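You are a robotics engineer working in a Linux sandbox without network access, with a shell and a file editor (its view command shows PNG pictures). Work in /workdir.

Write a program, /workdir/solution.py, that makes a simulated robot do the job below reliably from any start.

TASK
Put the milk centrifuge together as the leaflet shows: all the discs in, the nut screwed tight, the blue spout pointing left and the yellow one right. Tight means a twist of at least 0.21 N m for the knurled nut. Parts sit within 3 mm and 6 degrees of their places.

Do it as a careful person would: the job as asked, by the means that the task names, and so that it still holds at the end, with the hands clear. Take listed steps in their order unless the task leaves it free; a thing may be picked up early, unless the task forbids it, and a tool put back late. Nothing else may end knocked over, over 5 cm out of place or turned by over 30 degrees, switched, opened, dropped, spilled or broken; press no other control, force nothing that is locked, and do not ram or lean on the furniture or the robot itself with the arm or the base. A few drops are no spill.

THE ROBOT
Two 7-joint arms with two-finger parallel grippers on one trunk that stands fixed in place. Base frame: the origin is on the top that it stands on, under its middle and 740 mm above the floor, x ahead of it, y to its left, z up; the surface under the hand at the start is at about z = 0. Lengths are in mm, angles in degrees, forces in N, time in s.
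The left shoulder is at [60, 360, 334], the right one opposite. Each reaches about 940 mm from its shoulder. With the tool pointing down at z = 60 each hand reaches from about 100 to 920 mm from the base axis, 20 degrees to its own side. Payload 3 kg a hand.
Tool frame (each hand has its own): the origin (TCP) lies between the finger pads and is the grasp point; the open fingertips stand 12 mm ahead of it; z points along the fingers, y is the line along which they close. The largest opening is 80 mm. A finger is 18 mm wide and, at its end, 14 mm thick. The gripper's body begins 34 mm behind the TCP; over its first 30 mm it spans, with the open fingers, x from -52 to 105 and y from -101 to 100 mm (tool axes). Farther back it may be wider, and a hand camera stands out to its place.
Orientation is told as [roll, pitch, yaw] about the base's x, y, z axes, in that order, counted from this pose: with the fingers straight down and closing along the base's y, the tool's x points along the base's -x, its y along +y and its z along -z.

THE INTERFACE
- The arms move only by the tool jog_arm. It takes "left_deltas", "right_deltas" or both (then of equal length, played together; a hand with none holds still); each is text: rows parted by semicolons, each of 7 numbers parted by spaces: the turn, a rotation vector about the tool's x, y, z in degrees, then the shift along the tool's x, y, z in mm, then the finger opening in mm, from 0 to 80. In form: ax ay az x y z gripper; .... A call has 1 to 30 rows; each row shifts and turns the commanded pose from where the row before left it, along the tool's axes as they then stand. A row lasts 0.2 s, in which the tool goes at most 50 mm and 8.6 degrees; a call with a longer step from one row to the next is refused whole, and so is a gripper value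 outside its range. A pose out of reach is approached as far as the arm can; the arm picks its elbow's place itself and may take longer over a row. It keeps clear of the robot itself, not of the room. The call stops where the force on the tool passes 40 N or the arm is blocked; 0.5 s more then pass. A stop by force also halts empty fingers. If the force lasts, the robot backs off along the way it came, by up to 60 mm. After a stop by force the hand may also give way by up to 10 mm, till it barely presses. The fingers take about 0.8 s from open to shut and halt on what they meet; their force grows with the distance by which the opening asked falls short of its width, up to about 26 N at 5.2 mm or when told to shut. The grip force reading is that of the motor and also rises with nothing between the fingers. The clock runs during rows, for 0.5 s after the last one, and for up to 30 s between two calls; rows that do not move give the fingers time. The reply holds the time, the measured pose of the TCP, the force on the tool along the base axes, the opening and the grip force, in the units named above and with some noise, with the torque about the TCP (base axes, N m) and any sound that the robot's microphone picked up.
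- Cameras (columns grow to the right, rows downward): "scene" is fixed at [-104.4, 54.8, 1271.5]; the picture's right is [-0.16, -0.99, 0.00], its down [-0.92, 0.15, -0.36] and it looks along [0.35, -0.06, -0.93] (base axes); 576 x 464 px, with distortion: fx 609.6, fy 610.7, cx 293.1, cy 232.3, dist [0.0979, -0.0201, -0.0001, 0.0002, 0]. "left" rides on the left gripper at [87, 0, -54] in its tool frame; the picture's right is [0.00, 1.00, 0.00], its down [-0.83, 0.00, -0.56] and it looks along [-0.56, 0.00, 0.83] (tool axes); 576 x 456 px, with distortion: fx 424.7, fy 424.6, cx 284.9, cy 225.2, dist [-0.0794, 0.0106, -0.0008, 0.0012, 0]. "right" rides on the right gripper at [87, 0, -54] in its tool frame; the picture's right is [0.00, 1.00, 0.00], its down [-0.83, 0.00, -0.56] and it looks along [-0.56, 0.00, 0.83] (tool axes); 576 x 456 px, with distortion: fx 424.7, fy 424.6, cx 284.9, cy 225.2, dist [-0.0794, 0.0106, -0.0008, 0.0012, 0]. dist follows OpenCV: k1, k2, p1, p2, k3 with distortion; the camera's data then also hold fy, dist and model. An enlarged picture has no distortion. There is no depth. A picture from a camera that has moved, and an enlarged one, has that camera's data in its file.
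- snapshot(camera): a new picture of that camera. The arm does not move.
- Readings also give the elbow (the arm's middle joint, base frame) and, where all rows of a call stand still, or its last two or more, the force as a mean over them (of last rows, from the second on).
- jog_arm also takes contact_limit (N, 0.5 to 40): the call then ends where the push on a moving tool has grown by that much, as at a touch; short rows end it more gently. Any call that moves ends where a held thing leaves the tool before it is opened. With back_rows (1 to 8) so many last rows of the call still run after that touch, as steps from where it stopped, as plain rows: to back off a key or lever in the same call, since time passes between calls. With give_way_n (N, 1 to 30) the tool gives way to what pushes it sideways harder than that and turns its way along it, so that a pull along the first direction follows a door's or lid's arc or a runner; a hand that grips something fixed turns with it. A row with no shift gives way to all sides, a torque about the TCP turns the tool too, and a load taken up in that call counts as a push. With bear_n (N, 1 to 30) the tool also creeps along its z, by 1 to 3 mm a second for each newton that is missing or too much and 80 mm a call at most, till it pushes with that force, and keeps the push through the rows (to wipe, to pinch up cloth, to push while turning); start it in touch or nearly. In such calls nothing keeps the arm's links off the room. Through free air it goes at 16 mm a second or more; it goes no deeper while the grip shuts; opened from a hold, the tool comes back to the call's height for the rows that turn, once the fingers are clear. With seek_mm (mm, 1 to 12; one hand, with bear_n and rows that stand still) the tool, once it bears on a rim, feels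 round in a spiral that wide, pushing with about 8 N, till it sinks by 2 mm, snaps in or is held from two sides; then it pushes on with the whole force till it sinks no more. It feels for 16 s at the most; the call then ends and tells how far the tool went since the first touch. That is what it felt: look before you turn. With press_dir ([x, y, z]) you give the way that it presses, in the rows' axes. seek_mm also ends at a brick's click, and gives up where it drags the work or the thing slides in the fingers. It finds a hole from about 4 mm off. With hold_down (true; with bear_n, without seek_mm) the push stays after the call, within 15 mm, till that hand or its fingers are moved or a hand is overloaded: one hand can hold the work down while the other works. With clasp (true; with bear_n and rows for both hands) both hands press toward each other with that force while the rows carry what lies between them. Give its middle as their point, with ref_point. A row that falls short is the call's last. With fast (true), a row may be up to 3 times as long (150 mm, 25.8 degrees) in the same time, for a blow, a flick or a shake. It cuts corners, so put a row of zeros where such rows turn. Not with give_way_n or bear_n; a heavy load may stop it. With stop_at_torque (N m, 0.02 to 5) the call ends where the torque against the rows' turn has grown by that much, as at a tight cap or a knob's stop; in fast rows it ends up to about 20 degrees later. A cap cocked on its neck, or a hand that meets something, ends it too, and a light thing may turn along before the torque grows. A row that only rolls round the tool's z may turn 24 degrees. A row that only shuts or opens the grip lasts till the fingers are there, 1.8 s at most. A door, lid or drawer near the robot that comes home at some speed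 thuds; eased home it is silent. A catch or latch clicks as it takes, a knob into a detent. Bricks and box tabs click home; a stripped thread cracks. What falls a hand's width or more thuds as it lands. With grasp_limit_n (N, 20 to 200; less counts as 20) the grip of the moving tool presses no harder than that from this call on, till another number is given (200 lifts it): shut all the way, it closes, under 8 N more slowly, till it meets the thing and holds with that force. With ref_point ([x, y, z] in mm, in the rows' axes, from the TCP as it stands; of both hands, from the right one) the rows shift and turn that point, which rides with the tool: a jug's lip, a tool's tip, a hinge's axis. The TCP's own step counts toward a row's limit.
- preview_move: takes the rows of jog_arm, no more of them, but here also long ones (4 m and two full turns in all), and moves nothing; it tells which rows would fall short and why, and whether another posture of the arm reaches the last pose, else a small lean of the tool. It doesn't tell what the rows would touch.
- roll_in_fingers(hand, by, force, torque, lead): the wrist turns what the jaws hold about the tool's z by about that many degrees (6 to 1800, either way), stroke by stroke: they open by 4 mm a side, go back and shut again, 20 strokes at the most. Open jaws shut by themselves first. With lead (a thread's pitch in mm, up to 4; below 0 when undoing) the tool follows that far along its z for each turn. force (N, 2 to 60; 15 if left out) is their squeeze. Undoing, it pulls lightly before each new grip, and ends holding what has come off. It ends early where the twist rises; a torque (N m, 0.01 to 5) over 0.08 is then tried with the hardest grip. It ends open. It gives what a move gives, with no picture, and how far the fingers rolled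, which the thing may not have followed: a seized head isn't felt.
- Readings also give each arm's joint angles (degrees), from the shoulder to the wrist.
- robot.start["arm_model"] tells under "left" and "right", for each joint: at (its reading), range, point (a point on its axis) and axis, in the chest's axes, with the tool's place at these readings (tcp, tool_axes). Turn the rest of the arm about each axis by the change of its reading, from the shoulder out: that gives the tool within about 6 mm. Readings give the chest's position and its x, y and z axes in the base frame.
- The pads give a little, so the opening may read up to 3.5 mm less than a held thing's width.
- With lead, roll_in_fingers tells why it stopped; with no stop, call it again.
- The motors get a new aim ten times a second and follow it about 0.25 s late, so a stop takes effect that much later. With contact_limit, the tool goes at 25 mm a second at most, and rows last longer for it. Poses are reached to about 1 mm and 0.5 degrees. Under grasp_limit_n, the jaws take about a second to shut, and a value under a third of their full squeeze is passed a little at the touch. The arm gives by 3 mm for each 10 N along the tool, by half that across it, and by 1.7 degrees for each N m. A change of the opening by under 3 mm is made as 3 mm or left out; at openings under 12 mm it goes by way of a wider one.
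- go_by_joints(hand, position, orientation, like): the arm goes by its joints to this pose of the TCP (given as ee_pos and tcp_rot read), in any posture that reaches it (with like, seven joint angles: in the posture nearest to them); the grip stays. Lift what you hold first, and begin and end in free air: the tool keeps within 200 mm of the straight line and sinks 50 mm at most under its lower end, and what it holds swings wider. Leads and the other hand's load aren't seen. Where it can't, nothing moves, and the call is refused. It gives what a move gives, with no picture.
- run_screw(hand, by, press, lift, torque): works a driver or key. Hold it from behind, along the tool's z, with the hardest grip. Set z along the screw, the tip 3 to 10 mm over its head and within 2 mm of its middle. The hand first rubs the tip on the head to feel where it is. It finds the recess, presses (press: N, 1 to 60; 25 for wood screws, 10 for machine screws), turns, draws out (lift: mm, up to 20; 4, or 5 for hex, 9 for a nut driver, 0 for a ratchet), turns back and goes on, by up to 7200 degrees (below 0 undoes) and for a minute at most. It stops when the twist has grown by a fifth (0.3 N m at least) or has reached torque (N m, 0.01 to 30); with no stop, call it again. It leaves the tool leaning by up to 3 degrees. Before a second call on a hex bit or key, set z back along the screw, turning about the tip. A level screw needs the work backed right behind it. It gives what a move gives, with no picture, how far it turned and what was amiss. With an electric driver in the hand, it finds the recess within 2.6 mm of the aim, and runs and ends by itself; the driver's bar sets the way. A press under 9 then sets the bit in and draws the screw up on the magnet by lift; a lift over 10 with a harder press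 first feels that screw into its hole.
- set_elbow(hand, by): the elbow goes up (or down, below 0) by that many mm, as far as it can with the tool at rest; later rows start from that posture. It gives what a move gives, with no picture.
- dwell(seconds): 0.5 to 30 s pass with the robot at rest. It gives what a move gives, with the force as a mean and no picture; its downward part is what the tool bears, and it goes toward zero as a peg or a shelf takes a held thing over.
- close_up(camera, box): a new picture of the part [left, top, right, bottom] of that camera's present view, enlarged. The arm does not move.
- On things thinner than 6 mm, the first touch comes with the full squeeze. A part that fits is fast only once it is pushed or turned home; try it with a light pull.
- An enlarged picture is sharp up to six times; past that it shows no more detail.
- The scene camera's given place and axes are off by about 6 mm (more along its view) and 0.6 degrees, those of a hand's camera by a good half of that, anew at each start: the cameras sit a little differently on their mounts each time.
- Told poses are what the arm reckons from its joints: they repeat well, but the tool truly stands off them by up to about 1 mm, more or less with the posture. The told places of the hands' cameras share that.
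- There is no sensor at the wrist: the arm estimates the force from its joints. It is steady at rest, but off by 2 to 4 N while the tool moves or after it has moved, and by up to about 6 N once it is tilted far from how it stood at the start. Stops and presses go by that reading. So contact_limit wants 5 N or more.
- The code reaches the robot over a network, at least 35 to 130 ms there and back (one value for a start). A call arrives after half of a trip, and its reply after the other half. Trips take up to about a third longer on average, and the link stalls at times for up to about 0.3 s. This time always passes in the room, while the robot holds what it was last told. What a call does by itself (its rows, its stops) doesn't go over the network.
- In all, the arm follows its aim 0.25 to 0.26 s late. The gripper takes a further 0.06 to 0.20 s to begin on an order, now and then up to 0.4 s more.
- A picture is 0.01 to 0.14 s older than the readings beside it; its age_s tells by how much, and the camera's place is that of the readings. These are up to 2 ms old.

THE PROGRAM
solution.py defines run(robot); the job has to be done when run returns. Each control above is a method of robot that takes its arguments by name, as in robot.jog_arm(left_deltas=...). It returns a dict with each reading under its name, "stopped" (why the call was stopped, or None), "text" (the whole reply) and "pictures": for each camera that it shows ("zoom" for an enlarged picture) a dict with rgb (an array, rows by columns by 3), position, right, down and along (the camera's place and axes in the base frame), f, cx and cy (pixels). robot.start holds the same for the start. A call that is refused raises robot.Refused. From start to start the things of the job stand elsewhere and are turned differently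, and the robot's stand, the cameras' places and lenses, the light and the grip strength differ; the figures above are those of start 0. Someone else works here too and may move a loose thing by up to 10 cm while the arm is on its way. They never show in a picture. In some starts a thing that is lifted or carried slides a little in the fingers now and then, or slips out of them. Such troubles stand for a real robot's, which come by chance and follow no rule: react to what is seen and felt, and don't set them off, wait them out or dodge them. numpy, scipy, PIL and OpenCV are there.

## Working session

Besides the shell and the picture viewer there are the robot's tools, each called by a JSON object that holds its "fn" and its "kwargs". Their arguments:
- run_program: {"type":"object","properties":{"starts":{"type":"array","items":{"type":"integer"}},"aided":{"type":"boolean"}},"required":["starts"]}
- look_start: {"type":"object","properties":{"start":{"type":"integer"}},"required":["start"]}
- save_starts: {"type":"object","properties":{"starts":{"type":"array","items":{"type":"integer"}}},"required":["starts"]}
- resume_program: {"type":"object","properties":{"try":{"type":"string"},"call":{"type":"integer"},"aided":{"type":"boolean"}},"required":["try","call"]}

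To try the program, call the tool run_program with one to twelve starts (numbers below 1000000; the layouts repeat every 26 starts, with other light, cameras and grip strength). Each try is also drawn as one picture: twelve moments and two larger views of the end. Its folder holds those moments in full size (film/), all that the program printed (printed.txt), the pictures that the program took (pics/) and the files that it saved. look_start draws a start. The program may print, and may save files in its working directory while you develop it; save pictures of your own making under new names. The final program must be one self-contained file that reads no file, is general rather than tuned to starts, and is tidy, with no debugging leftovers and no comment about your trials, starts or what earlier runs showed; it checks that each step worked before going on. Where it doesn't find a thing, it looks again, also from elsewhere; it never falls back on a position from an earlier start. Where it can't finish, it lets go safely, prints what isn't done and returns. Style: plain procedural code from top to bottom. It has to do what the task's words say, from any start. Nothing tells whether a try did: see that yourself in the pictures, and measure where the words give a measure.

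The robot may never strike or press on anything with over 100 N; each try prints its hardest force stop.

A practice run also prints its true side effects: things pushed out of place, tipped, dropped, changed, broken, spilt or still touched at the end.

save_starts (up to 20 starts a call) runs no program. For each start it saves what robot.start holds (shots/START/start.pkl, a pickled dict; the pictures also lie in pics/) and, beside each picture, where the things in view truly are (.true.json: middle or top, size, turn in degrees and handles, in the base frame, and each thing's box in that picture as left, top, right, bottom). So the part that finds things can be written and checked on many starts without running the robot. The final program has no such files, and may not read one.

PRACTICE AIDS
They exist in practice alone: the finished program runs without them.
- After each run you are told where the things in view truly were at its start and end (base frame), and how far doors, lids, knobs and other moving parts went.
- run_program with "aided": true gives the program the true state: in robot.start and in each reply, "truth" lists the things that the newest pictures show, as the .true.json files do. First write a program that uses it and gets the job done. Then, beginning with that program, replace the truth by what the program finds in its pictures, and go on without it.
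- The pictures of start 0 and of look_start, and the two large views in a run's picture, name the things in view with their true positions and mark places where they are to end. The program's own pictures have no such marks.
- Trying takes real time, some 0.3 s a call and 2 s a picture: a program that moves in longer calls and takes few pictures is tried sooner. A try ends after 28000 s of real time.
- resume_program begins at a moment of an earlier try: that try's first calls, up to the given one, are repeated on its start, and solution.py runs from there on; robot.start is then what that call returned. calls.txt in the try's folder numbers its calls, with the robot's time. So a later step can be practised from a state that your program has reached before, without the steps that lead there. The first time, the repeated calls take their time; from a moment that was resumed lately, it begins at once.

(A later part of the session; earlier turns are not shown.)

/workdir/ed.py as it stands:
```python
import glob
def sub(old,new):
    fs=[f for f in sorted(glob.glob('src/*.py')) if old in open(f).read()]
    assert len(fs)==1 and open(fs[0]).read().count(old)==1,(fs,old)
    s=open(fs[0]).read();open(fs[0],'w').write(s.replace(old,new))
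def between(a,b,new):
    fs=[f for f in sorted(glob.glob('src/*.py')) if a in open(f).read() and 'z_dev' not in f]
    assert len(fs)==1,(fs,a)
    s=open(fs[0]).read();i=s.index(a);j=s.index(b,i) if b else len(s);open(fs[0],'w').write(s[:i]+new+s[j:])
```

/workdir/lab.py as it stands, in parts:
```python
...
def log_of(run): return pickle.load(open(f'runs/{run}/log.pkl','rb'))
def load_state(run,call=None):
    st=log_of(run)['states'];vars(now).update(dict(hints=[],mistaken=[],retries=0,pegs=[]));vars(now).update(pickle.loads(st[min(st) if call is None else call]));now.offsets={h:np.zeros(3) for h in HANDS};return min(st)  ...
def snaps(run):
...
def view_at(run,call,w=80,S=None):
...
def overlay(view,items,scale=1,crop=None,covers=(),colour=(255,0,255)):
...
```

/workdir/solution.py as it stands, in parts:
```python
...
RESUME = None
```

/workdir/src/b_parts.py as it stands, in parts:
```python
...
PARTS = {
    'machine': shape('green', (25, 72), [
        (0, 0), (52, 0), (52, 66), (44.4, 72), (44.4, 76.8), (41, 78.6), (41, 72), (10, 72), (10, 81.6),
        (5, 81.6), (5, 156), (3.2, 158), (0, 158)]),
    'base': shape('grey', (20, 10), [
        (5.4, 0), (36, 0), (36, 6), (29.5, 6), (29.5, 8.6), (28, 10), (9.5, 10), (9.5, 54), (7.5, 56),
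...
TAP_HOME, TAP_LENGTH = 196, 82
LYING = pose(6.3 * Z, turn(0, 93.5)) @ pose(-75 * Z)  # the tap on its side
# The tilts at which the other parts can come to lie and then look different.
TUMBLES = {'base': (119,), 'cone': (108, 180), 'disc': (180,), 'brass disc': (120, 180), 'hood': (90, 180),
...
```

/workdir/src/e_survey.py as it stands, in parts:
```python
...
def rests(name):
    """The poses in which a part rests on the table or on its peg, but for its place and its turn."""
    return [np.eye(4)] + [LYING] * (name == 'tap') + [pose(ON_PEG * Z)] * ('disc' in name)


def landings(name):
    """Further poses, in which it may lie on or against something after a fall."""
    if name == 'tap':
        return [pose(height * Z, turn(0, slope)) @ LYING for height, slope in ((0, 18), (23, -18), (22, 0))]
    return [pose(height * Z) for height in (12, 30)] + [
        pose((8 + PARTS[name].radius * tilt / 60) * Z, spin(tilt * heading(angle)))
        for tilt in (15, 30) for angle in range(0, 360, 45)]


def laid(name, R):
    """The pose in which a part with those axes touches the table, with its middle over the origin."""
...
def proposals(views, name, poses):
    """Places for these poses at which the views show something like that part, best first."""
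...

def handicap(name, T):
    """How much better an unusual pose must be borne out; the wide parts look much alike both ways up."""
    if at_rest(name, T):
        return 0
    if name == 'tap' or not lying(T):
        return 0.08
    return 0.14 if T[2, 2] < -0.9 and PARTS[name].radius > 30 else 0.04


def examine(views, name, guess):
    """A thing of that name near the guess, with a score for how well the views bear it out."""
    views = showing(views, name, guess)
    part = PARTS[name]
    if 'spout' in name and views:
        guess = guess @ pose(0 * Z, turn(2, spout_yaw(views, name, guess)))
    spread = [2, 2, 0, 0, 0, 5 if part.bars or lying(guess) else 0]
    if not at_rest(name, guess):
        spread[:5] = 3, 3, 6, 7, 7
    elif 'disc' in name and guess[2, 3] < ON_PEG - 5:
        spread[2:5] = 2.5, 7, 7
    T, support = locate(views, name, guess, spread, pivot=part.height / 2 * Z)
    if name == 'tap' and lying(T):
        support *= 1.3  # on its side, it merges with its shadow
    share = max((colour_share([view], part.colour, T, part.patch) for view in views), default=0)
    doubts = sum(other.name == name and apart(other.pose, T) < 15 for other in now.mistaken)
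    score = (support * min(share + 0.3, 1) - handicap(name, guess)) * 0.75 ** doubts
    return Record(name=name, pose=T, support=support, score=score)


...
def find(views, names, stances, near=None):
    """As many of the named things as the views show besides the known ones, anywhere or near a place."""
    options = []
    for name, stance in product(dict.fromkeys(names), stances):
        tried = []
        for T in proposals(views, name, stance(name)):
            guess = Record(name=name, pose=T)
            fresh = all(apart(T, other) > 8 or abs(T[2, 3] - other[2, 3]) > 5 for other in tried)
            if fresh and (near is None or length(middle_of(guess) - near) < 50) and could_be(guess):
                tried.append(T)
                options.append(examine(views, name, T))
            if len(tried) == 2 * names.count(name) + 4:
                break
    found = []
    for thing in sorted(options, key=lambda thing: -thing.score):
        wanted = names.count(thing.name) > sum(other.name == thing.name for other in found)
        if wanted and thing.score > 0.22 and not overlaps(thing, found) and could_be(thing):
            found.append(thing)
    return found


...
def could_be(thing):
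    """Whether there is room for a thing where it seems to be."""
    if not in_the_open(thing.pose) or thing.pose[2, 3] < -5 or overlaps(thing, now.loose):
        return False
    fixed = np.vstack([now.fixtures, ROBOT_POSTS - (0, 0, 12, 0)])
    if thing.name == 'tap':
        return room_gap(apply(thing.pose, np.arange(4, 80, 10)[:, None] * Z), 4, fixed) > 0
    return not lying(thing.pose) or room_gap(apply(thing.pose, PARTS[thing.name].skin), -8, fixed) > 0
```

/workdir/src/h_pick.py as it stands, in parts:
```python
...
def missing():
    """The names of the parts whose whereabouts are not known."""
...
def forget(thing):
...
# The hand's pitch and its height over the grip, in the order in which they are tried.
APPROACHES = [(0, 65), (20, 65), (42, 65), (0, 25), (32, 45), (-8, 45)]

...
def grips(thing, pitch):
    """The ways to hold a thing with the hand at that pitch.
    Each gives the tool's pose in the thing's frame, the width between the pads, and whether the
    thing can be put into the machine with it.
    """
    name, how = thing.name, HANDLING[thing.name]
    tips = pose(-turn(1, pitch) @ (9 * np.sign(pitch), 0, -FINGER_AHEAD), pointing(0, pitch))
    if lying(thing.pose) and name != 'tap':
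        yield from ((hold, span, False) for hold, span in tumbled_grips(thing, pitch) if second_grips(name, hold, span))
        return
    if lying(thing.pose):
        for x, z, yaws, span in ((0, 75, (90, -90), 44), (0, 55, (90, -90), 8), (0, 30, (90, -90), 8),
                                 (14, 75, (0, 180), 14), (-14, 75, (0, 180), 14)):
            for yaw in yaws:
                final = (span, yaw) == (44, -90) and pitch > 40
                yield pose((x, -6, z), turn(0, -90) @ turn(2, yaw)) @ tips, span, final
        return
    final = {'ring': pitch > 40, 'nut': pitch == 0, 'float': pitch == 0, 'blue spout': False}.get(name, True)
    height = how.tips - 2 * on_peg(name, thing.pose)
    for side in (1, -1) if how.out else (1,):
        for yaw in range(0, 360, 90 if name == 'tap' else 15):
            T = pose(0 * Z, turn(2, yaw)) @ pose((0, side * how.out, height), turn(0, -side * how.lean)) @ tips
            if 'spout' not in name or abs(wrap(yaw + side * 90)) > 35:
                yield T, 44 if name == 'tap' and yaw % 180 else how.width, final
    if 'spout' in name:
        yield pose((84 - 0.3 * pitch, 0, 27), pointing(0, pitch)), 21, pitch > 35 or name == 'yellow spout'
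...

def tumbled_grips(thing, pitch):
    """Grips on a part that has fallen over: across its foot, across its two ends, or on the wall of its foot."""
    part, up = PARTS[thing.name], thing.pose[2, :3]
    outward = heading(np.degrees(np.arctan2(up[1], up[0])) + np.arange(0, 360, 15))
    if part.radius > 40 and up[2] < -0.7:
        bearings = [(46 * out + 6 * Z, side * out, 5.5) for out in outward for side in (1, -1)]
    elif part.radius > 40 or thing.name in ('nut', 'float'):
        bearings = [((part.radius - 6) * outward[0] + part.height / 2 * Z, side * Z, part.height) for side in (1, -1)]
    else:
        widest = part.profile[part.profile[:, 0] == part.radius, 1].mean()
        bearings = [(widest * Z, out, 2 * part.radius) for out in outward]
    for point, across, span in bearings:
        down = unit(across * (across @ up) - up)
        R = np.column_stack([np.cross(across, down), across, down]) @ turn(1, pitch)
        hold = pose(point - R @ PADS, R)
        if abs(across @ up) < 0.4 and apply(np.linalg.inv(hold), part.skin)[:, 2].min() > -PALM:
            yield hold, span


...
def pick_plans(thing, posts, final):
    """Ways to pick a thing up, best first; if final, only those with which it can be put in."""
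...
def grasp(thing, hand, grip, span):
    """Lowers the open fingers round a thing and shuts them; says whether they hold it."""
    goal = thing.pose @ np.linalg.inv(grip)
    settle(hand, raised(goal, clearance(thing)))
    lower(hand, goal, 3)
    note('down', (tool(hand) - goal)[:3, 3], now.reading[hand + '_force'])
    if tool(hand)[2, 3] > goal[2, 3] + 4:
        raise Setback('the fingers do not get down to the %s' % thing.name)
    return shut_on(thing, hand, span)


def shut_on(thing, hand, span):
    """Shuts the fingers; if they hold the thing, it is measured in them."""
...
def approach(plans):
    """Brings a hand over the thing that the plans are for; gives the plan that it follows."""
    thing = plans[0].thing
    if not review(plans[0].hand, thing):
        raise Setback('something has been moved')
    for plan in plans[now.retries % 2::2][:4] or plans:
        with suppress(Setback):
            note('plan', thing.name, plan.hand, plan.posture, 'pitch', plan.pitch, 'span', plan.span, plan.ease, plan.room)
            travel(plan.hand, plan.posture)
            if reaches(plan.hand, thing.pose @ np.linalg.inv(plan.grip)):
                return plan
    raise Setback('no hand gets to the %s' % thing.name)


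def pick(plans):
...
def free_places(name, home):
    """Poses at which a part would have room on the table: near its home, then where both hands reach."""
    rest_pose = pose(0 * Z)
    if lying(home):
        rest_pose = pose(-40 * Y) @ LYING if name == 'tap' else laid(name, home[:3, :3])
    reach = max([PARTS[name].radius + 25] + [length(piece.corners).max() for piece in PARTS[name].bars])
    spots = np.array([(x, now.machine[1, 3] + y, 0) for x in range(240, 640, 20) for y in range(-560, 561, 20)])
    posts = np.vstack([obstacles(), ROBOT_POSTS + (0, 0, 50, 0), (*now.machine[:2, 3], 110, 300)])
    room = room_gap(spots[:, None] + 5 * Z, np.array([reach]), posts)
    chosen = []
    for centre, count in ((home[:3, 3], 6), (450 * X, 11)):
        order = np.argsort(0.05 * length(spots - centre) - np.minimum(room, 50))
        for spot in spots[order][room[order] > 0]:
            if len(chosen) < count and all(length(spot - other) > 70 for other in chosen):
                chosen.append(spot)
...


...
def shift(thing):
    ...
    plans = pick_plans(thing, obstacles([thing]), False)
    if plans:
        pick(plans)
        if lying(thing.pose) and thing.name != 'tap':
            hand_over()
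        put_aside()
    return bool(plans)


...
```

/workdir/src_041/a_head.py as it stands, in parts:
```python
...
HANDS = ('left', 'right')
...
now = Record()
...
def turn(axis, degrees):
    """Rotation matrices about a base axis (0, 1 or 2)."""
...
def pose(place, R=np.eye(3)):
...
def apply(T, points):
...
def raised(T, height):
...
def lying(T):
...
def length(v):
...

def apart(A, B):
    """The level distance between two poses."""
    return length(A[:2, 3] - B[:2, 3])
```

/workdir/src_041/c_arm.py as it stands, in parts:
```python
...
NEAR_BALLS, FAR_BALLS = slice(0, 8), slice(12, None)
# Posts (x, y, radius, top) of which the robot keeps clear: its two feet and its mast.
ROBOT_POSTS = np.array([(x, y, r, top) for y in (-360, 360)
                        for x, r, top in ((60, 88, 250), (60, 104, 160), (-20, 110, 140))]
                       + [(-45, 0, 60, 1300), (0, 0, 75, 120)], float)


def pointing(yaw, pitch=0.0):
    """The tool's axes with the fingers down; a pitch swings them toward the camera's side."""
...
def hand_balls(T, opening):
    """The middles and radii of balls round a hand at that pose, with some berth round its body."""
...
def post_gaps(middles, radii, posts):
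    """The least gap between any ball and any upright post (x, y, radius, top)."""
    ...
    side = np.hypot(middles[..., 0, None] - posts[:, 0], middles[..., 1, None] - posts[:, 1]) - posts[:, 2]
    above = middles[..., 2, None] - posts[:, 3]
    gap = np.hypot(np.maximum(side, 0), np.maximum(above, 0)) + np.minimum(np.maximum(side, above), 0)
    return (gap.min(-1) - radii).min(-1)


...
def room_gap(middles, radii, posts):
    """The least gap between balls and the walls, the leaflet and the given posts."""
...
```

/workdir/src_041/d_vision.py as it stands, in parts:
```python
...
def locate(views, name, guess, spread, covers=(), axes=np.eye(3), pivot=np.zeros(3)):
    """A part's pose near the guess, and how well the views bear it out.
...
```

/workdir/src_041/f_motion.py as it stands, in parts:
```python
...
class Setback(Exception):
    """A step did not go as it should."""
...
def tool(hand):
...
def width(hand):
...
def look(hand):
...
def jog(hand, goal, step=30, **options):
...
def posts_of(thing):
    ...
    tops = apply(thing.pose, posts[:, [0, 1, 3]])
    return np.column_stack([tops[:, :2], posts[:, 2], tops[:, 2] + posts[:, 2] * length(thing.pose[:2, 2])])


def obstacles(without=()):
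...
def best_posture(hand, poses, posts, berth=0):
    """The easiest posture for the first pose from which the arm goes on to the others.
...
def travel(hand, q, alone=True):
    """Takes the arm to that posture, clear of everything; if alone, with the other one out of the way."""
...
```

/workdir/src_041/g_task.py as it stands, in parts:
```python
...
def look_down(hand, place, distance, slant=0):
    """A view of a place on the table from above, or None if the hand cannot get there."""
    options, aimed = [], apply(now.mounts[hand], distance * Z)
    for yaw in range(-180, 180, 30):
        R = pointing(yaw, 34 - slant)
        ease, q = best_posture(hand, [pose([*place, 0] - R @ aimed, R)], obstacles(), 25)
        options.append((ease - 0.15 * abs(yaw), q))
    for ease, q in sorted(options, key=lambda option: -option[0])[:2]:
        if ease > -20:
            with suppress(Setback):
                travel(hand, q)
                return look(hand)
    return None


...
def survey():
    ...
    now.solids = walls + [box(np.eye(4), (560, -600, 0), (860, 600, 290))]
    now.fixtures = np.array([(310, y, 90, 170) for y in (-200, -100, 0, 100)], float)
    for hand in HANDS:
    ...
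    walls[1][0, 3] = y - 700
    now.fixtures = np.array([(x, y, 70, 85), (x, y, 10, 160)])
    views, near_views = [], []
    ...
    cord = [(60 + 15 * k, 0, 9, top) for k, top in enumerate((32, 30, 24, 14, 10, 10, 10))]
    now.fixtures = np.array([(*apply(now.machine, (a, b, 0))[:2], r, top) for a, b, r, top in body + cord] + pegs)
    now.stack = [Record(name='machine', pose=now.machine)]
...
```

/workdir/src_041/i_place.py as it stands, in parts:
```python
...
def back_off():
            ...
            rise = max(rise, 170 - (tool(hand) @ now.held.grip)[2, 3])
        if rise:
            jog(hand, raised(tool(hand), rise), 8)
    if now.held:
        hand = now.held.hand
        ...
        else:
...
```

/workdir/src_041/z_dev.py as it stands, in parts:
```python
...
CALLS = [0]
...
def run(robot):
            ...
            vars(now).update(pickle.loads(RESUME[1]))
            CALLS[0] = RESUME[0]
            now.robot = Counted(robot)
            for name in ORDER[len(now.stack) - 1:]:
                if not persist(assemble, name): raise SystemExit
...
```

View /workdir/v/s.png

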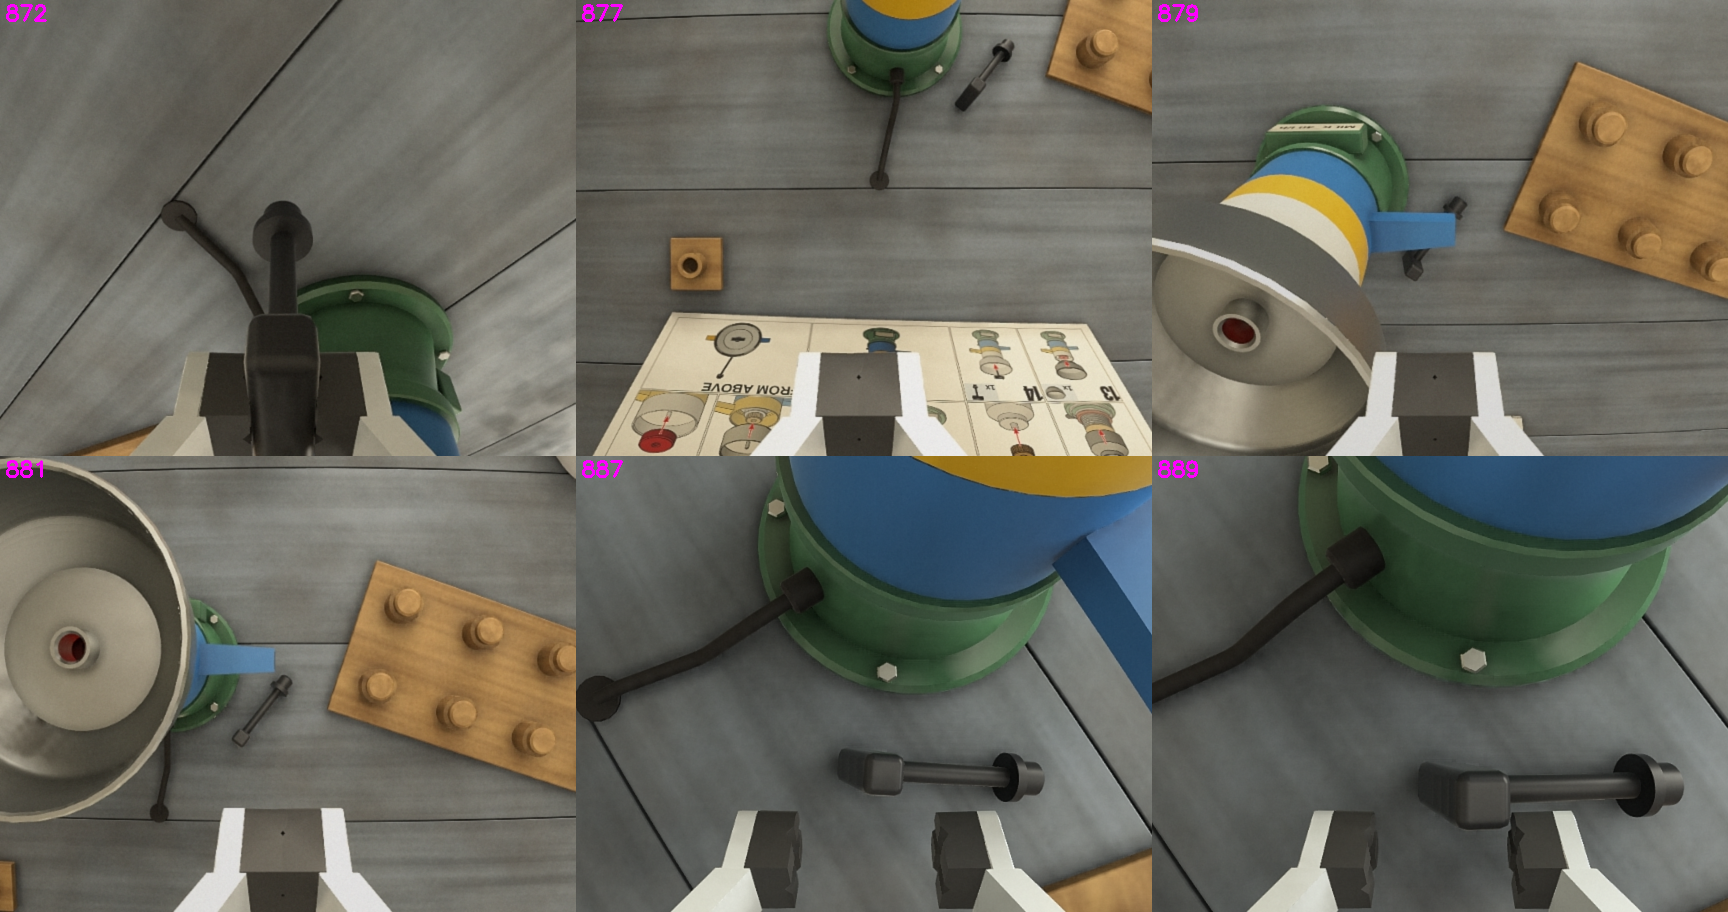

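```bash
cd /workdir; python3 - <<'E'
from ed import *
sub("""LYING = pose(6.3 * Z, turn(0, 93.5)) @ pose(-75 * Z)  # the tap on its side
""","""# The tap on its side, with its handle flat on the table or standing on one end.
FLAT, PROPPED = (pose(40 * Y + height * Z, turn(0, slope) @ turn(2, roll)) @ pose(-75 * Z) for height, slope, roll in (
    (6.3, 93.5, 0), (22, 79, 90)))
""".replace('40 * Y + height * Z','height * Z - 35 * Y'))
sub("[LYING] * (name == 'tap')","[FLAT, PROPPED] * (name == 'tap')")
sub("""        return [pose(height * Z, turn(0, slope)) @ LYING for height, slope in ((0, 18), (23, -18), (22, 0))]""",
"""        return [pose(height * Z, turn(0, slope)) @ FLAT for height, slope in ((11, 18), (12, -18), (22, 0))]""")
sub("""        rest_pose = pose(-40 * Y) @ LYING if name == 'tap' else laid(name, home[:3, :3])""",
"""        rest_pose = laid(name, home[:3, :3]) if name != 'tap' else PROPPED if home[2, 0] > 0.7 else FLAT""")
between("""    if lying(thing.pose):
        for x, z, yaws, span in""","""    final = {'ring'""","""    if lying(thing.pose):
        yield from ((hold @ tips, span, final and pitch > 40) for hold, span, final in lying_tap_grips(thing.pose))
        return
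""")
sub("""def tumbled_grips(thing, pitch):""","""def lying_tap_grips(T):
    \"\"\"Places for the fingertips on the tap's handle and stem; from the handle's side, it can be put in.\"\"\"
    if T[2, 0] > 0.7:
        up, places = turn(1, 90), [((-4, 0, 75), (0, 180), 14), ((-9, 0, 45), (0, 180), 8)]
    else:
        up, places = turn(0, -90), [((0, -6, 75), (90, -90), 44), ((0, -6, 55), (90, -90), 8), ((0, -6, 30), (90, -90), 8),
                                    ((14, -6, 75), (0, 180), 14), ((-14, -6, 75), (0, 180), 14)]
    for place, yaws, span in places:
        for hold in (pose(place, up @ turn(2, yaw)) for yaw in yaws):
            yield hold, span, place[2] == 75 and hold[2, 0] > 0.9


def tumbled_grips(thing, pitch):""")
E
cat > t66.py <<'E'
from lab import *
run='042_start81';L=log_of(run);W={e['call']:e['width'] for e in L['views']};print(sorted(L['states'])[-9:]);load_state(run,875);print(missing(),now.held)
print(FLAT,PROPPED,landings('tap'))
print([(h[:3,3],h[:3,0],s,f) for h,s,f in lying_tap_grips(FLAT)]);print([(h[:3,3],h[:3,0],s,f) for h,s,f in lying_tap_grips(PROPPED)])
ims=[]
for cs in ([877],[877,879],[881]):
    vs=[view_at(run,c,W[c]) for c in cs];t0=time.time()
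    f=find(vs,['tap'],[rests,landings]);print(cs,[(t.pose[:3,3],t.pose[2,:3]*100,round(float(t.score),2)) for t in f],time.time()-t0)
    ims.append(overlay(vs[-1],[('tap',f[0].pose)],3,450))
t=f[0];now.loose=[t]
for c,s in ((887,3),(889,1)):
    v=view_at(run,c,W[c]);T,sup=locate([v],'tap',t.pose,(s,s,2,3,3,3),pivot=34*Z);print(T[:3,3],T[2,:3]*100,sup,apply(T,75*Z));t.pose=T;ims.append(overlay(v,[('tap',T)],2,450))
Image.fromarray(np.hstack(ims)).save('v/s.png')
for final in (True,False):
    ps=pick_plans(t,obstacles([t]),final);print([(p.hand,round(p.ease),p.span) for p in ps[:6]])
E
python3 t66.py
```

```text
[803, 824, 856, 875, 894, 895, 896, 897, 898]
['tap'] None
[[ 1.   0.   0.   0. ]
 [ 0.  -0.1 -1.  39.9]
 [ 0.   1.  -0.1 10.9]
 [ 0.   0.   0.   1. ]] [[ 0.  -1.   0.   0. ]
 [ 0.2  0.  -1.  38.6]
 [ 1.   0.   0.2  7.7]
 [ 0.   0.   0.   1. ]] [array([[ 1. ,  0. ,  0. ,  0. ],
       [ 0. , -0.4, -0.9, 34.5],
       [ 0. ,  0.9, -0.4, 33.7],
       [ 0. ,  0. ,  0. ,  1. ]]), array([[ 1. ,  0. ,  0. ,  0. ],
       [ 0. ,  0.3, -1. , 41.3],
       [ 0. ,  1. ,  0.3, 10. ],
       [ 0. ,  0. ,  0. ,  1. ]]), array([[ 1. ,  0. ,  0. ,  0. ],
       [ 0. , -0.1, -1. , 39.9],
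       [ 0. ,  1. , -0.1, 32.9],
       [ 0. ,  0. ,  0. ,  1. ]])]
[(array([ 0., -6., 75.]), array([ 0.,  0., -1.]), 44, np.False_), (array([ 0., -6., 75.]), array([ 0., -0.,  1.]), 44, np.True_), (array([ 0., -6., 55.]), array([ 0.,  0., -1.]), 8, False), (array([ 0., -6., 55.]), array([ 0., -0.,  1.]), 8, False), (array([ 0., -6., 30.]), array([ 0.,  0., -1.]), 8, False), (array([ 0., -6., 30.]), array([ 0., -0.,  1.]), 8, False), (array([14., -6., 75.]), array([1., 0., 0.]), 14, np.False_), (array([14., -6., 75.]), array([-1.,  0., -0.]), 14, np.False_), (array([-14.,  -6.,  75.]), array([1., 0., 0.]), 14, np.False_), (array([-14.,  -6.,  75.]), array([-1.,  0., -0.]), 14, np.False_)]
[(array([-4.,  0., 75.]), array([ 0.,  0., -1.]), 14, np.False_), (array([-4.,  0., 75.]), array([-0.,  0.,  1.]), 14, np.True_), (array([-9.,  0., 45.]), array([ 0.,  0., -1.]), 8, False), (array([-9.,  0., 45.]), array([-0.,  0.,  1.]), 8, False)]
[877] [(array([324.9,  13.7,   7.7]), array([98.2,  0. , 19.1]), 0.77)] 8.864399909973145
[877, 879] [(array([277.5,  75.3,   7.7]), array([98.2,  0. , 19.1]), 0.23)] 17.460763692855835
[881] [(array([387.6, -35.4,   7.7]), array([98.2,  0. , 19.1]), 0.48)] 8.612944602966309
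[389.3 -36.2   7.8] [98.3  2.7 18.4] 0.21947664 [330.7   8.6  21.6]
[390.1 -36.    9.3] [98.9  5.9 13.4] 0.21538487 [330.6   8.4  19.3]
[]
[]
```

View /workdir/v/s.png

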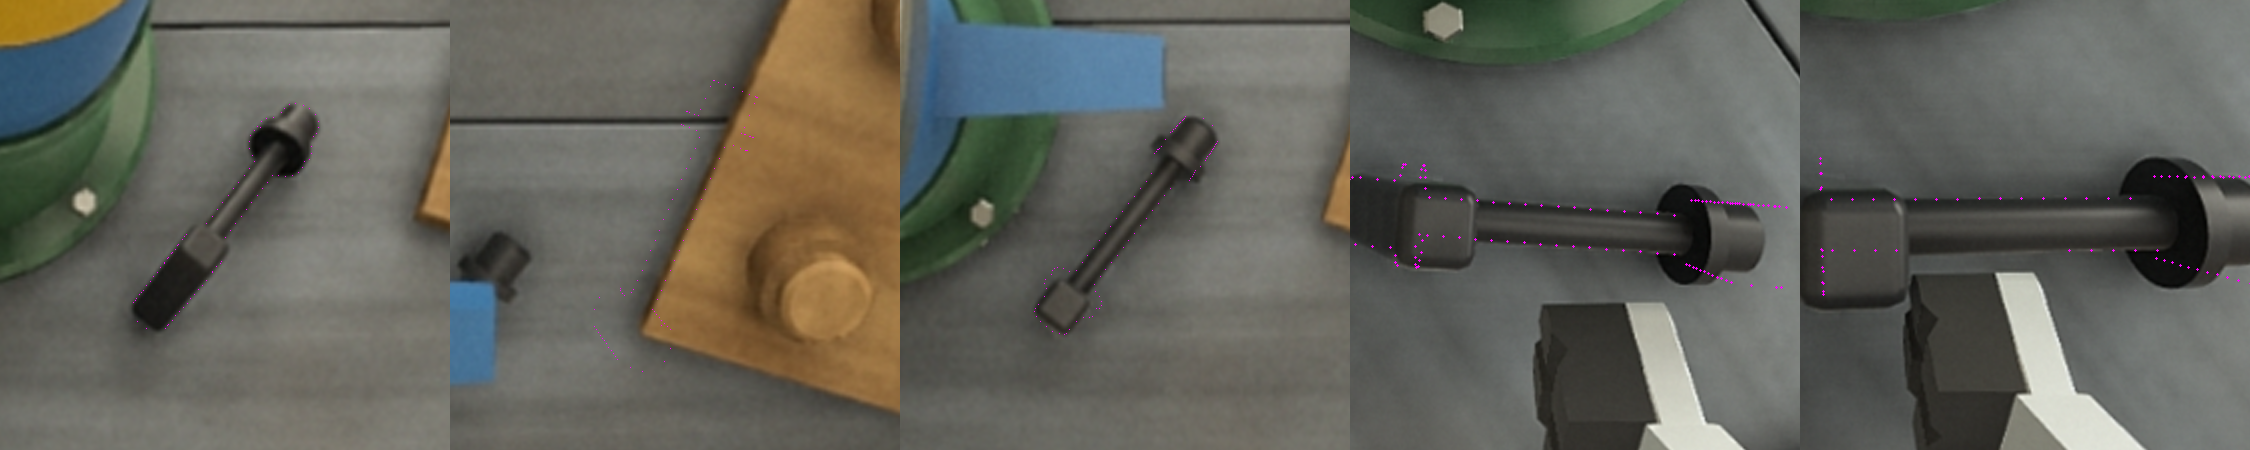

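```bash
cd /workdir; python3 - <<'E'
from ed import *
sub("""            fresh = all(apart(T, other) > 8 or abs(T[2, 3] - other[2, 3]) > 5 for other in tried)
""","""            fresh = all(apart(T, other) > 8 or length((T - other)[2] * (7, 0, 0, 1)) > 5 for other in tried)
""")
sub("""    T, support = locate(views, name, guess, spread, pivot=part.height / 2 * Z)
    if name == 'tap' and lying(T):""","""    T, support = locate(views, name, guess, spread, tower_near(guess), pivot=part.height / 2 * Z)
    if name == 'tap' and lying(T):""")
sub("""def handicap(name, T):""","""def tower_near(T):
    \"\"\"The machine and the wide parts on it, if they may hide something with that pose.\"\"\"
    return [(PARTS[thing.name], thing.pose) for thing in now.stack
            if PARTS[thing.name].radius > 40 and apart(T, thing.pose) < 180]


def handicap(name, T):""")
sub("[((-4, 0, 75), (0, 180), 14), ((-9, 0, 45), (0, 180), 8)]","[((-4, 0, 75), (0, 180), 14), ((8, 0, 75), (90, -90), 14), ((-9, 0, 45), (0, 180), 8)]")
sub("(32, 45), (-8, 45)]","(32, 45), (-8, 45), (-22, 45)]")
between("""    options, aimed = [], apply(now.mounts[hand], distance * Z)""","""            with suppress(Setback):
                travel(hand, q)
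                return look(hand)""","""    options, aimed = [], apply(now.mounts[hand], distance * Z)
    for yaw in range(-180, 180, 30):
        R = pointing(yaw, 34 - slant)
        T = pose([*place, 0] - R @ aimed, R)
        ease, q = best_posture(hand, [T], obstacles(), 25)
        sight = np.linspace([*place, 0], (T @ now.mounts[hand])[:3, 3], 12)[2:]
        options.append((ease - 0.15 * abs(yaw), min(post_gaps(sight, 40, obstacles(now.loose)), 0), q))
    for ease, _, q in sorted(options, key=lambda option: -option[0] - option[1])[:2]:
        if ease > -20:
""")
sub("""        raise Setback('the fingers do not get down to the %s' % thing.name)
    return shut_on(thing, hand, span)""","""        return False
    return shut_on(thing, hand, span)""")
sub("""    if tool(hand)[2, 3] > goal[2, 3] + 4:
        return False
    return shut_on(thing, hand, span)""","""    return tool(hand)[2, 3] < goal[2, 3] + 4 and shut_on(thing, hand, span)""")
sub("""        if plans:
            return pick(plans)
    raise Setback('no hand gets to the %s' % name)""","""        if plans:
            return pick(plans)
    forget(thing)
    now.hints = [thing.pose[:2, 3]]
    raise Setback('no hand gets to the %s' % name)""")
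E
sed -i "s/f=find(vs,\['tap'\],\[rests,landings\])/f=find(vs,['tap'],[rests,landings],None if len(vs)==1 else np.array([350,-6]))/" t66.py; python3 t66.py | tail -7
```

```text
[877] [(array([324.9,  13.7,   7.7]), array([98.2,  0. , 19.1]), 0.77)] 8.835227251052856
[877, 879] [(array([324.1,  14.4,   7.7]), array([98.2,  0. , 19.1]), 0.61)] 17.473539352416992
[881] [(array([387.6, -35.4,   7.7]), array([98.2,  0. , 19.1]), 0.48)] 8.301218748092651
[389.3 -36.2   7.8] [98.3  2.6 18.2] 0.220727 [330.7   8.6  21.5]
[390.1 -36.    9.2] [98.9  5.9 13.5] 0.21079335 [330.6   8.4  19.3]
[]
[]
```

View /workdir/v/s.png

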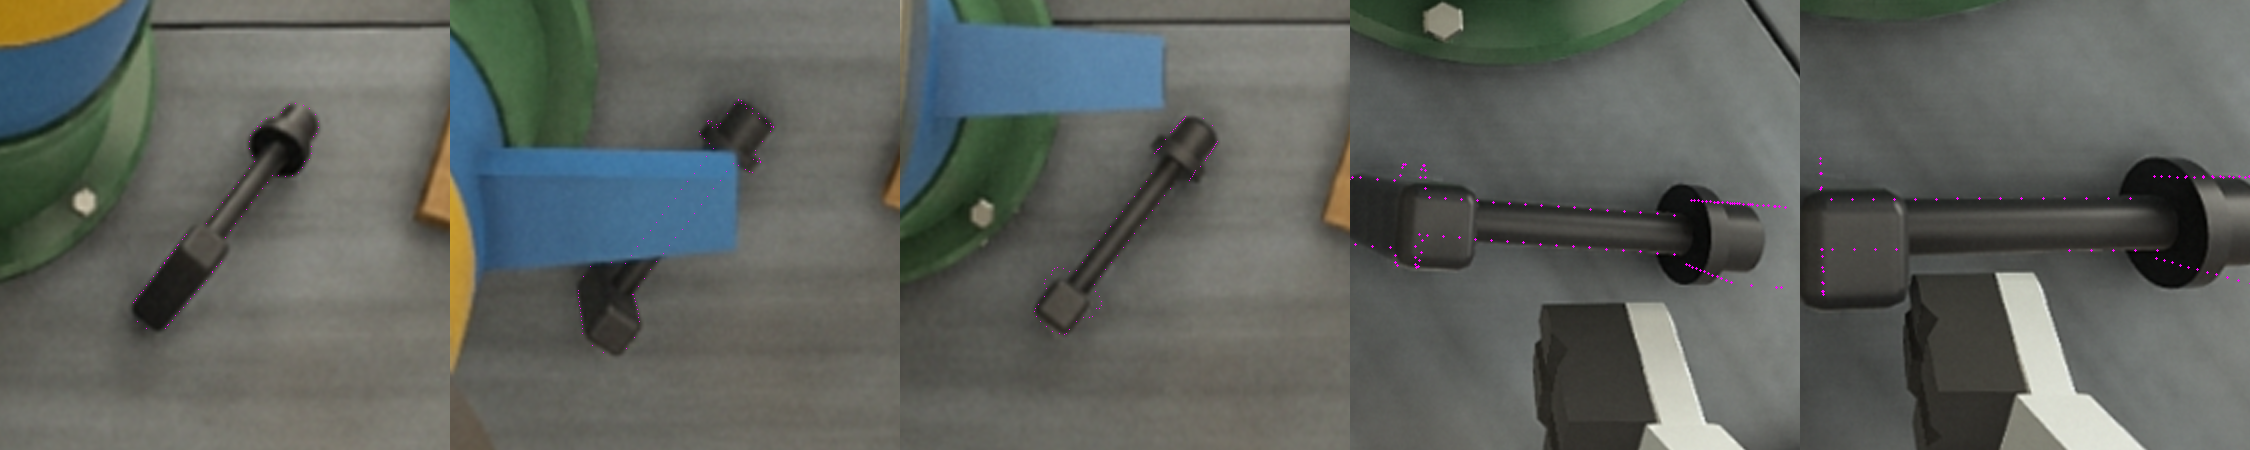

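```bash
cd /workdir; cat > t67.py <<'E'
from lab import *
run='042_start81';L=log_of(run);W={e['call']:e['width'] for e in L['views']};load_state(run,875)
vs=[view_at(run,c,W[c]) for c in (877,879)]
t=find(vs,['tap'],[rests],np.array([350,-6]))[0]
v=view_at(run,881,W[881]);print(examine([v],'tap',t.pose).score)
for T in proposals([v],'tap',rests('tap'))[:14]: print(T[:3,3],T[2,:3],could_be(Record(name='tap',pose=T)),round(float(examine([v],'tap',T).score),2))
now.loose=[t];ims=[]
for c,s in ((887,3),(889,1)):
    v=view_at(run,c,W[c]);T,sup=locate([v],'tap',t.pose,(s,s,2,3,3,3),pivot=34*Z);print(T[:3,3],T[2,:3]*100,sup,apply(T,75*Z));t.pose=T;ims.append(overlay(v,[('tap',T)],2,700))
Image.fromarray(np.hstack(ims)).save('v/s.png')
for final in (True,False):
    ps=pick_plans(t,obstacles([t]),final);print([(p.hand,round(p.ease),p.span,p.grip[:3,3]) for p in ps[:6]])
E
python3 t67.py
```

```text
0.37936524
[325.3  15.8   7.7] [1.  0.  0.2] True 0.38
[386.7 -37.8   7.7] [1.  0.  0.2] True 0.48
[320.6   9.3   7.7] [1.  0.  0.2] True 0.38
[ 464.7 -119.9    7.7] [1.  0.  0.2] False 0.24
[391.4 -31.3   7.7] [1.  0.  0.2] True 0.48
[ 109.3 -187.8    7.7] [1.  0.  0.2] True 0.35
[  97.3 -205.8    7.7] [1.  0.  0.2] True 0.0
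[273.6 -76.    7.7] [1.  0.  0.2] False 0.0
[336.   6.   0.] [0. 0. 1.] True 0.2
[ 383.6 -102.     7.7] [1.  0.  0.2] False 0.22
[ 448.4 -108.     7.7] [1.  0.  0.2] False 0.24
[ 462.4 -110.     7.7] [1.  0.  0.2] False 0.24
[342.   6.   0.] [0. 0. 1.] True 0.21
[308.6  19.3   7.7] [1.  0.  0.2] True 0.28
[324.2  14.3   5.7] [97.9 -1.1 20.2] 0.57335895 [382.  -31.   20.8]
[324.6  14.3   5.9] [98.  -0.4 19.9] 0.45878413 [382.5 -31.1  20.8]
[]
[]
```

View /workdir/v/s.png

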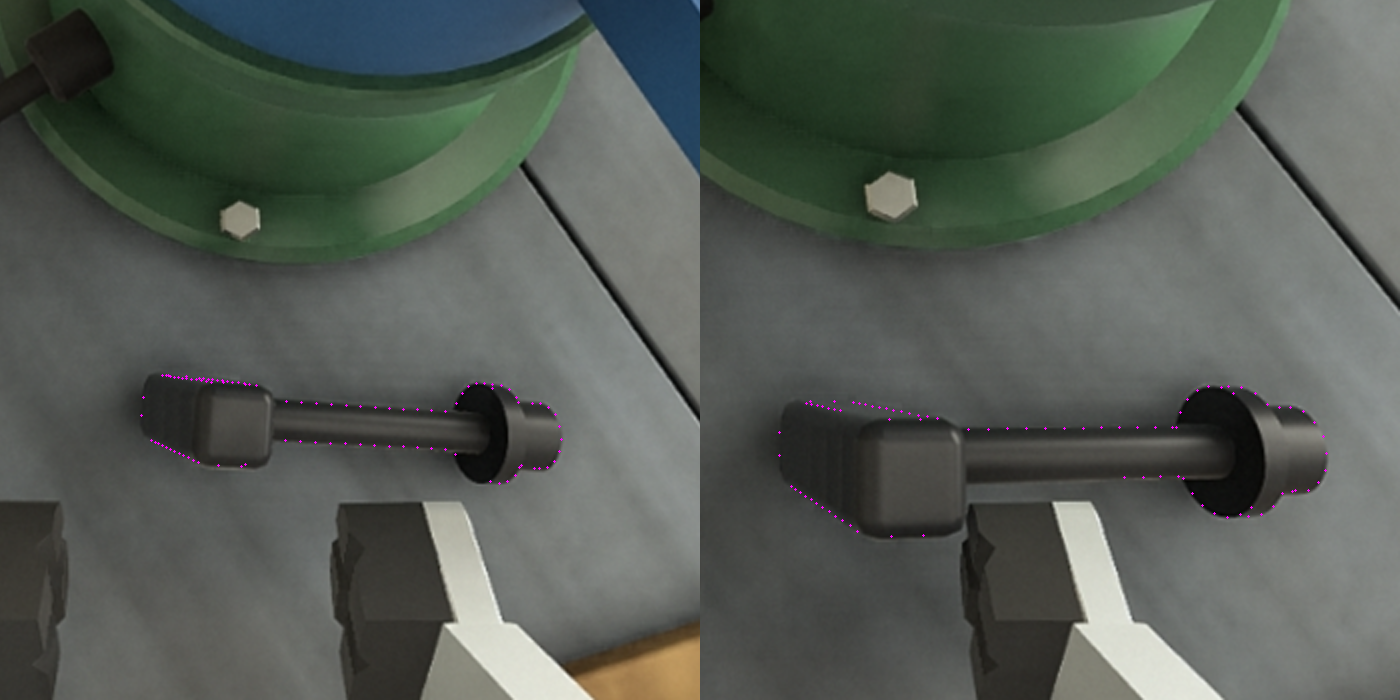

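```bash
cd /workdir; python3 - <<'E'
from ed import *
sub("[FLAT, PROPPED] * (name == 'tap')","[FLAT] * (name == 'tap')")
sub("""        return [pose(height * Z, turn(0, slope)) @ FLAT for height, slope in ((11, 18), (12, -18), (22, 0))]""",
"""        return [PROPPED] + [pose(lift * Z, turn(0, slope)) @ FLAT for lift, slope in ((11, 18), (12, -18), (22, 0))]""")
sub("(6.3, 93.5, 0), (22, 79, 90)))","(6.3, 93.5, 0), (21.5, 78.5, 90)))")
E
cat > t68.py <<'E'
from lab import *
run='042_start81';L=log_of(run);W={e['call']:e['width'] for e in L['views']};load_state(run,875)
vs=[view_at(run,c,W[c]) for c in (877,879)]
t=find(vs,['tap'],[rests,landings],np.array([350,-6]))[0];print(t.pose,t.score)
pickle.dump(t,open('tap81.pkl','wb'))
posts=obstacles()
for pitch in (0,20,32,42,50,-8,-22,-26):
    for hold,span,fit in grips(t,pitch):
        T=t.pose@hold;out=[]
        for h in (0,45):
            m,r=hand_balls(raised(T,h),span+20);r=r-6*(np.arange(len(r))<len(r)-20)
            g=[room_gap(m[k:k+1],r[k:k+1],posts) for k in range(len(r))];k=int(np.argmin(g));out.append((round(float(g[k])),apply(np.linalg.inv(raised(T,h)),m[k]).round().tolist(),round(float((m[:-20,2]-r[:-20]).min()))))
        if min(o[0] for o in out)>-12: print(pitch,hold[:3,3],span,out,[round(float(best_posture(hand,[raised(T,45),T],posts)[0]),0) for hand in HANDS])
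E
python3 t68.py
```

```text
[[ -0.2  -0.6   0.8 324.3]
 [  0.1  -0.8  -0.6  14.4]
 [  1.   -0.    0.2   5.9]
 [  0.    0.    0.    1. ]] 0.561508
50 [22.6 -3.4 75. ] 14 [(-6, [88.0, -6.0, -56.0], 33), (-6, [88.0, -6.0, -56.0], 78)] [-inf, -inf]
-22 [22.5  3.8 75. ] 14 [(-9, [-34.0, 12.0, -55.0], 43), (-9, [-34.0, 12.0, -55.0], 88)] [-inf, -inf]
-26 [22.7  2.8 75. ] 14 [(-4, [-34.0, 12.0, -55.0], 36), (-4, [-34.0, 12.0, -55.0], 81)] [-inf, -inf]
```

```bash
cd /workdir; python3 - <<'E'
from ed import *
sub("""    \"\"\"The least gap between any ball and any upright post (x, y, radius, top).\"\"\"""","""    \"\"\"The least gap between any ball and any upright post (x, y, radius, top, bottom).\"\"\"""")
sub("""    above = middles[..., 2, None] - posts[:, 3]
""","""    above = np.maximum(middles[..., 2, None] - posts[:, 3], posts[:, 4] - middles[..., 2, None])
""")
sub("""# Posts (x, y, radius, top) of which the robot keeps clear: its two feet and its mast.
ROBOT_POSTS = np.array([(x, y, r, top) for y in (-360, 360)
                        for x, r, top in ((60, 88, 250), (60, 104, 160), (-20, 110, 140))]
                       + [(-45, 0, 60, 1300), (0, 0, 75, 120)], float)
""","""# Posts of which the robot keeps clear: its two feet and its mast.
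ROBOT_POSTS = standing([(x, y, r, top) for y in (-360, 360)
                        for x, r, top in ((60, 88, 250), (60, 104, 160), (-20, 110, 140))]
                       + [(-45, 0, 60, 1300), (0, 0, 75, 120)])
""")
sub("""def apart(A, B):""","""def standing(posts, bottom=-200):
    \"\"\"Upright posts (x, y, radius, top, bottom) from their first four numbers.\"\"\"
    return np.column_stack([posts, np.full(len(posts), bottom, float)])


def apart(A, B):""")
sub("ROBOT_POSTS - (0, 0, 12, 0)","ROBOT_POSTS - (0, 0, 12, 0, 0)")
sub("""    \"\"\"Upright posts (x, y, radius, top) that cover a thing.\"\"\"""","""    \"\"\"Upright posts that cover a thing; under the tank on the machine there is room.\"\"\"""")
sub("""    return np.column_stack([tops[:, :2], posts[:, 2], tops[:, 2] + posts[:, 2] * length(thing.pose[:2, 2])])
""","""    posts = np.column_stack([tops[:, :2], posts[:, 2], tops[:, 2] + posts[:, 2] * length(thing.pose[:2, 2])])
    return standing(posts, thing.pose[2, 3] + 9) if thing.name == 'tank' and thing.pose[2, 3] > 150 else standing(posts)
""")
sub("now.fixtures = np.array([(310, y, 90, 170) for y in (-200, -100, 0, 100)], float)","now.fixtures = standing([(310, y, 90, 170) for y in (-200, -100, 0, 100)])")
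sub("now.fixtures = np.array([(x, y, 70, 85), (x, y, 10, 160)])","now.fixtures = standing([(x, y, 70, 85), (x, y, 10, 160)])")
sub("now.fixtures = np.array([(*apply(","now.fixtures = standing([(*apply(")
sub("ROBOT_POSTS + (0, 0, 50, 0), (*now.machine[:2, 3], 110, 300)])","ROBOT_POSTS + (0, 0, 50, 0, 0), standing([(*now.machine[:2, 3], 110, 300)])])")
sub("""        if rise:
            jog(hand, raised(tool(hand), rise), 8)
""","""        here, there = (post_gaps(*hand_balls(raised(tool(hand), up), width(hand)), obstacles()) for up in (0, rise))
        if rise and there > min(here, 0) - 3:
            jog(hand, raised(tool(hand), rise), 8)
""")
s=open('lab.py').read()
s=s.replace("now.offsets={h:np.zeros(3) for h in HANDS};","now.offsets={h:np.zeros(3) for h in HANDS};now.fixtures=standing(now.fixtures[:,:4]);");open('lab.py','w').write(s)
s=open('src/z_dev.py').read()
s=s.replace("            CALLS[0] = RESUME[0]\n","            CALLS[0] = RESUME[0]\n            now.fixtures = standing(now.fixtures[:, :4])\n");open('src/z_dev.py','w').write(s)
E
cat >> t68.py <<'E'
now.loose=[t]
for final in (True,False):
    ps=pick_plans(t,obstacles([t]),final);print([(p.hand,round(p.ease),p.span,p.grip[:3,3]) for p in ps[:6]])
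E
python3 t68.py
```

```text
[[ -0.2  -0.6   0.8 324.3]
 [  0.1  -0.8  -0.6  14.4]
 [  1.   -0.    0.2   5.9]
 [  0.    0.    0.    1. ]] 0.561508
50 [22.6 -3.4 75. ] 14 [(11, [0.0, 80.0, -55.0], 33), (-5, [88.0, -6.0, -56.0], 78)] [-inf, -inf]
-22 [22.5  3.8 75. ] 14 [(3, [0.0, -48.0, -55.0], 43), (8, [-34.0, 12.0, -80.0], 88)] [43.0, -inf]
-26 [22.7  2.8 75. ] 14 [(8, [0.0, -48.0, -55.0], 36), (13, [-34.0, 12.0, -80.0], 81)] [52.0, -inf]
[]
[('left', 61, 14, array([ 12. , -75. ,  19.4]))]
```

```bash
cd /workdir; python3 build.py 99 042_start81 875 && python3 -c "import runpy;runpy.run_path('solution.py')"; cat build.py
```

```text
"""build.py [stop_after] [run call]: writes the development solution.py"""
import sys,pickle,glob
s=''.join(open(f).read() for f in sorted(glob.glob('src/*.py')))
a=sys.argv[1:]
s+='\n\nSTOP_AFTER = %d\n'%(int(a[0]) if a else 99)
if len(a)>1:
    st=pickle.load(open(glob.glob(f'runs/{a[1]}*/log.pkl')[0],'rb'))['states']
    s+='RESUME = (%d, %r)\n'%(int(a[2]),st[int(a[2])])
else: s+='RESUME = None\n'
open('solution.py','w').write(s)
```

{"fn": "resume_program", "kwargs": {"try": "042_start81", "call": 875}}

```text
start 81: the program ran to its end; ended at 1684 s after 110 calls; force stops 4, the hardest at 52 N; side effects: skimmer tank is still touched; picture: runs/043_start81/film.png
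truly, at the start (base frame, mm): bowl base middle [510.0, -100.0, 28.0], turned -102.0 degrees; rubber ring middle [560.0, 157.0, 4.0], turned 85.0 degrees; feed cone middle [547.0, 266.0, 24.0], turned 54.0 degrees; cone disc middle [275.0, 387.0, 11.0], turned -179.0 degrees; cone disc middle [248.0, 302.0, 11.0], turned 147.0 degrees; cone disc middle [281.0, 205.0, 25.0], turned -109.0 degrees; cone disc middle [255.0, 127.0, 25.0], turned -109.0 degrees; cone disc middle [411.0, 334.0, 25.0], turned -109.0 degrees; cone disc middle [385.0, 256.0, 25.0], turned -109.0 degrees; cone disc middle [404.0, 125.0, 11.0], turned 84.0 degrees; brass top disc middle [328.0, 23.0, 11.0], turned -132.0 degrees; bowl hood middle [532.0, 39.0, 26.0], turned 88.0 degrees; skim milk spout middle [231.0, -186.0, 26.0], turned 179.0 degrees; cream spout middle [267.0, -348.0, 19.0], turned -160.0 degrees; float chamber middle [443.0, -287.0, 21.0], turned 108.0 degrees; milk bowl middle [560.0, -483.0, 36.0], turned 165.0 degrees
truly, at the end (base frame, mm): skim milk spout middle [310.0, -71.0, 98.0], turned -90.0 degrees; cream spout middle [310.0, -128.0, 137.0], turned -90.0 degrees; float chamber middle [310.0, -100.0, 171.0], turned -160.0 degrees; red float middle [310.0, -98.0, 177.0], turned 60.0 degrees; milk bowl middle [561.0, -506.0, 50.0], turned 119.0 degrees; tap plug middle [577.0, -517.0, 38.0], turned -75.0 degrees; knurled nut middle [441.0, -383.0, 7.0], turned -22.0 degrees; tap holder middle [545.0, -300.0, 11.0], turned -90.0 degrees; leaflet middle [697.0, -119.0, 133.0], turned -92.0 degrees
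Setback: the fingers have missed the tap.
Setback: something has been moved.
Setback: something has been moved.
Setback: the tap is not where it was.
Setback: the tap is not where it was.
Setback: the tap is not where it was.
Setback: the tap is not where it was.
```

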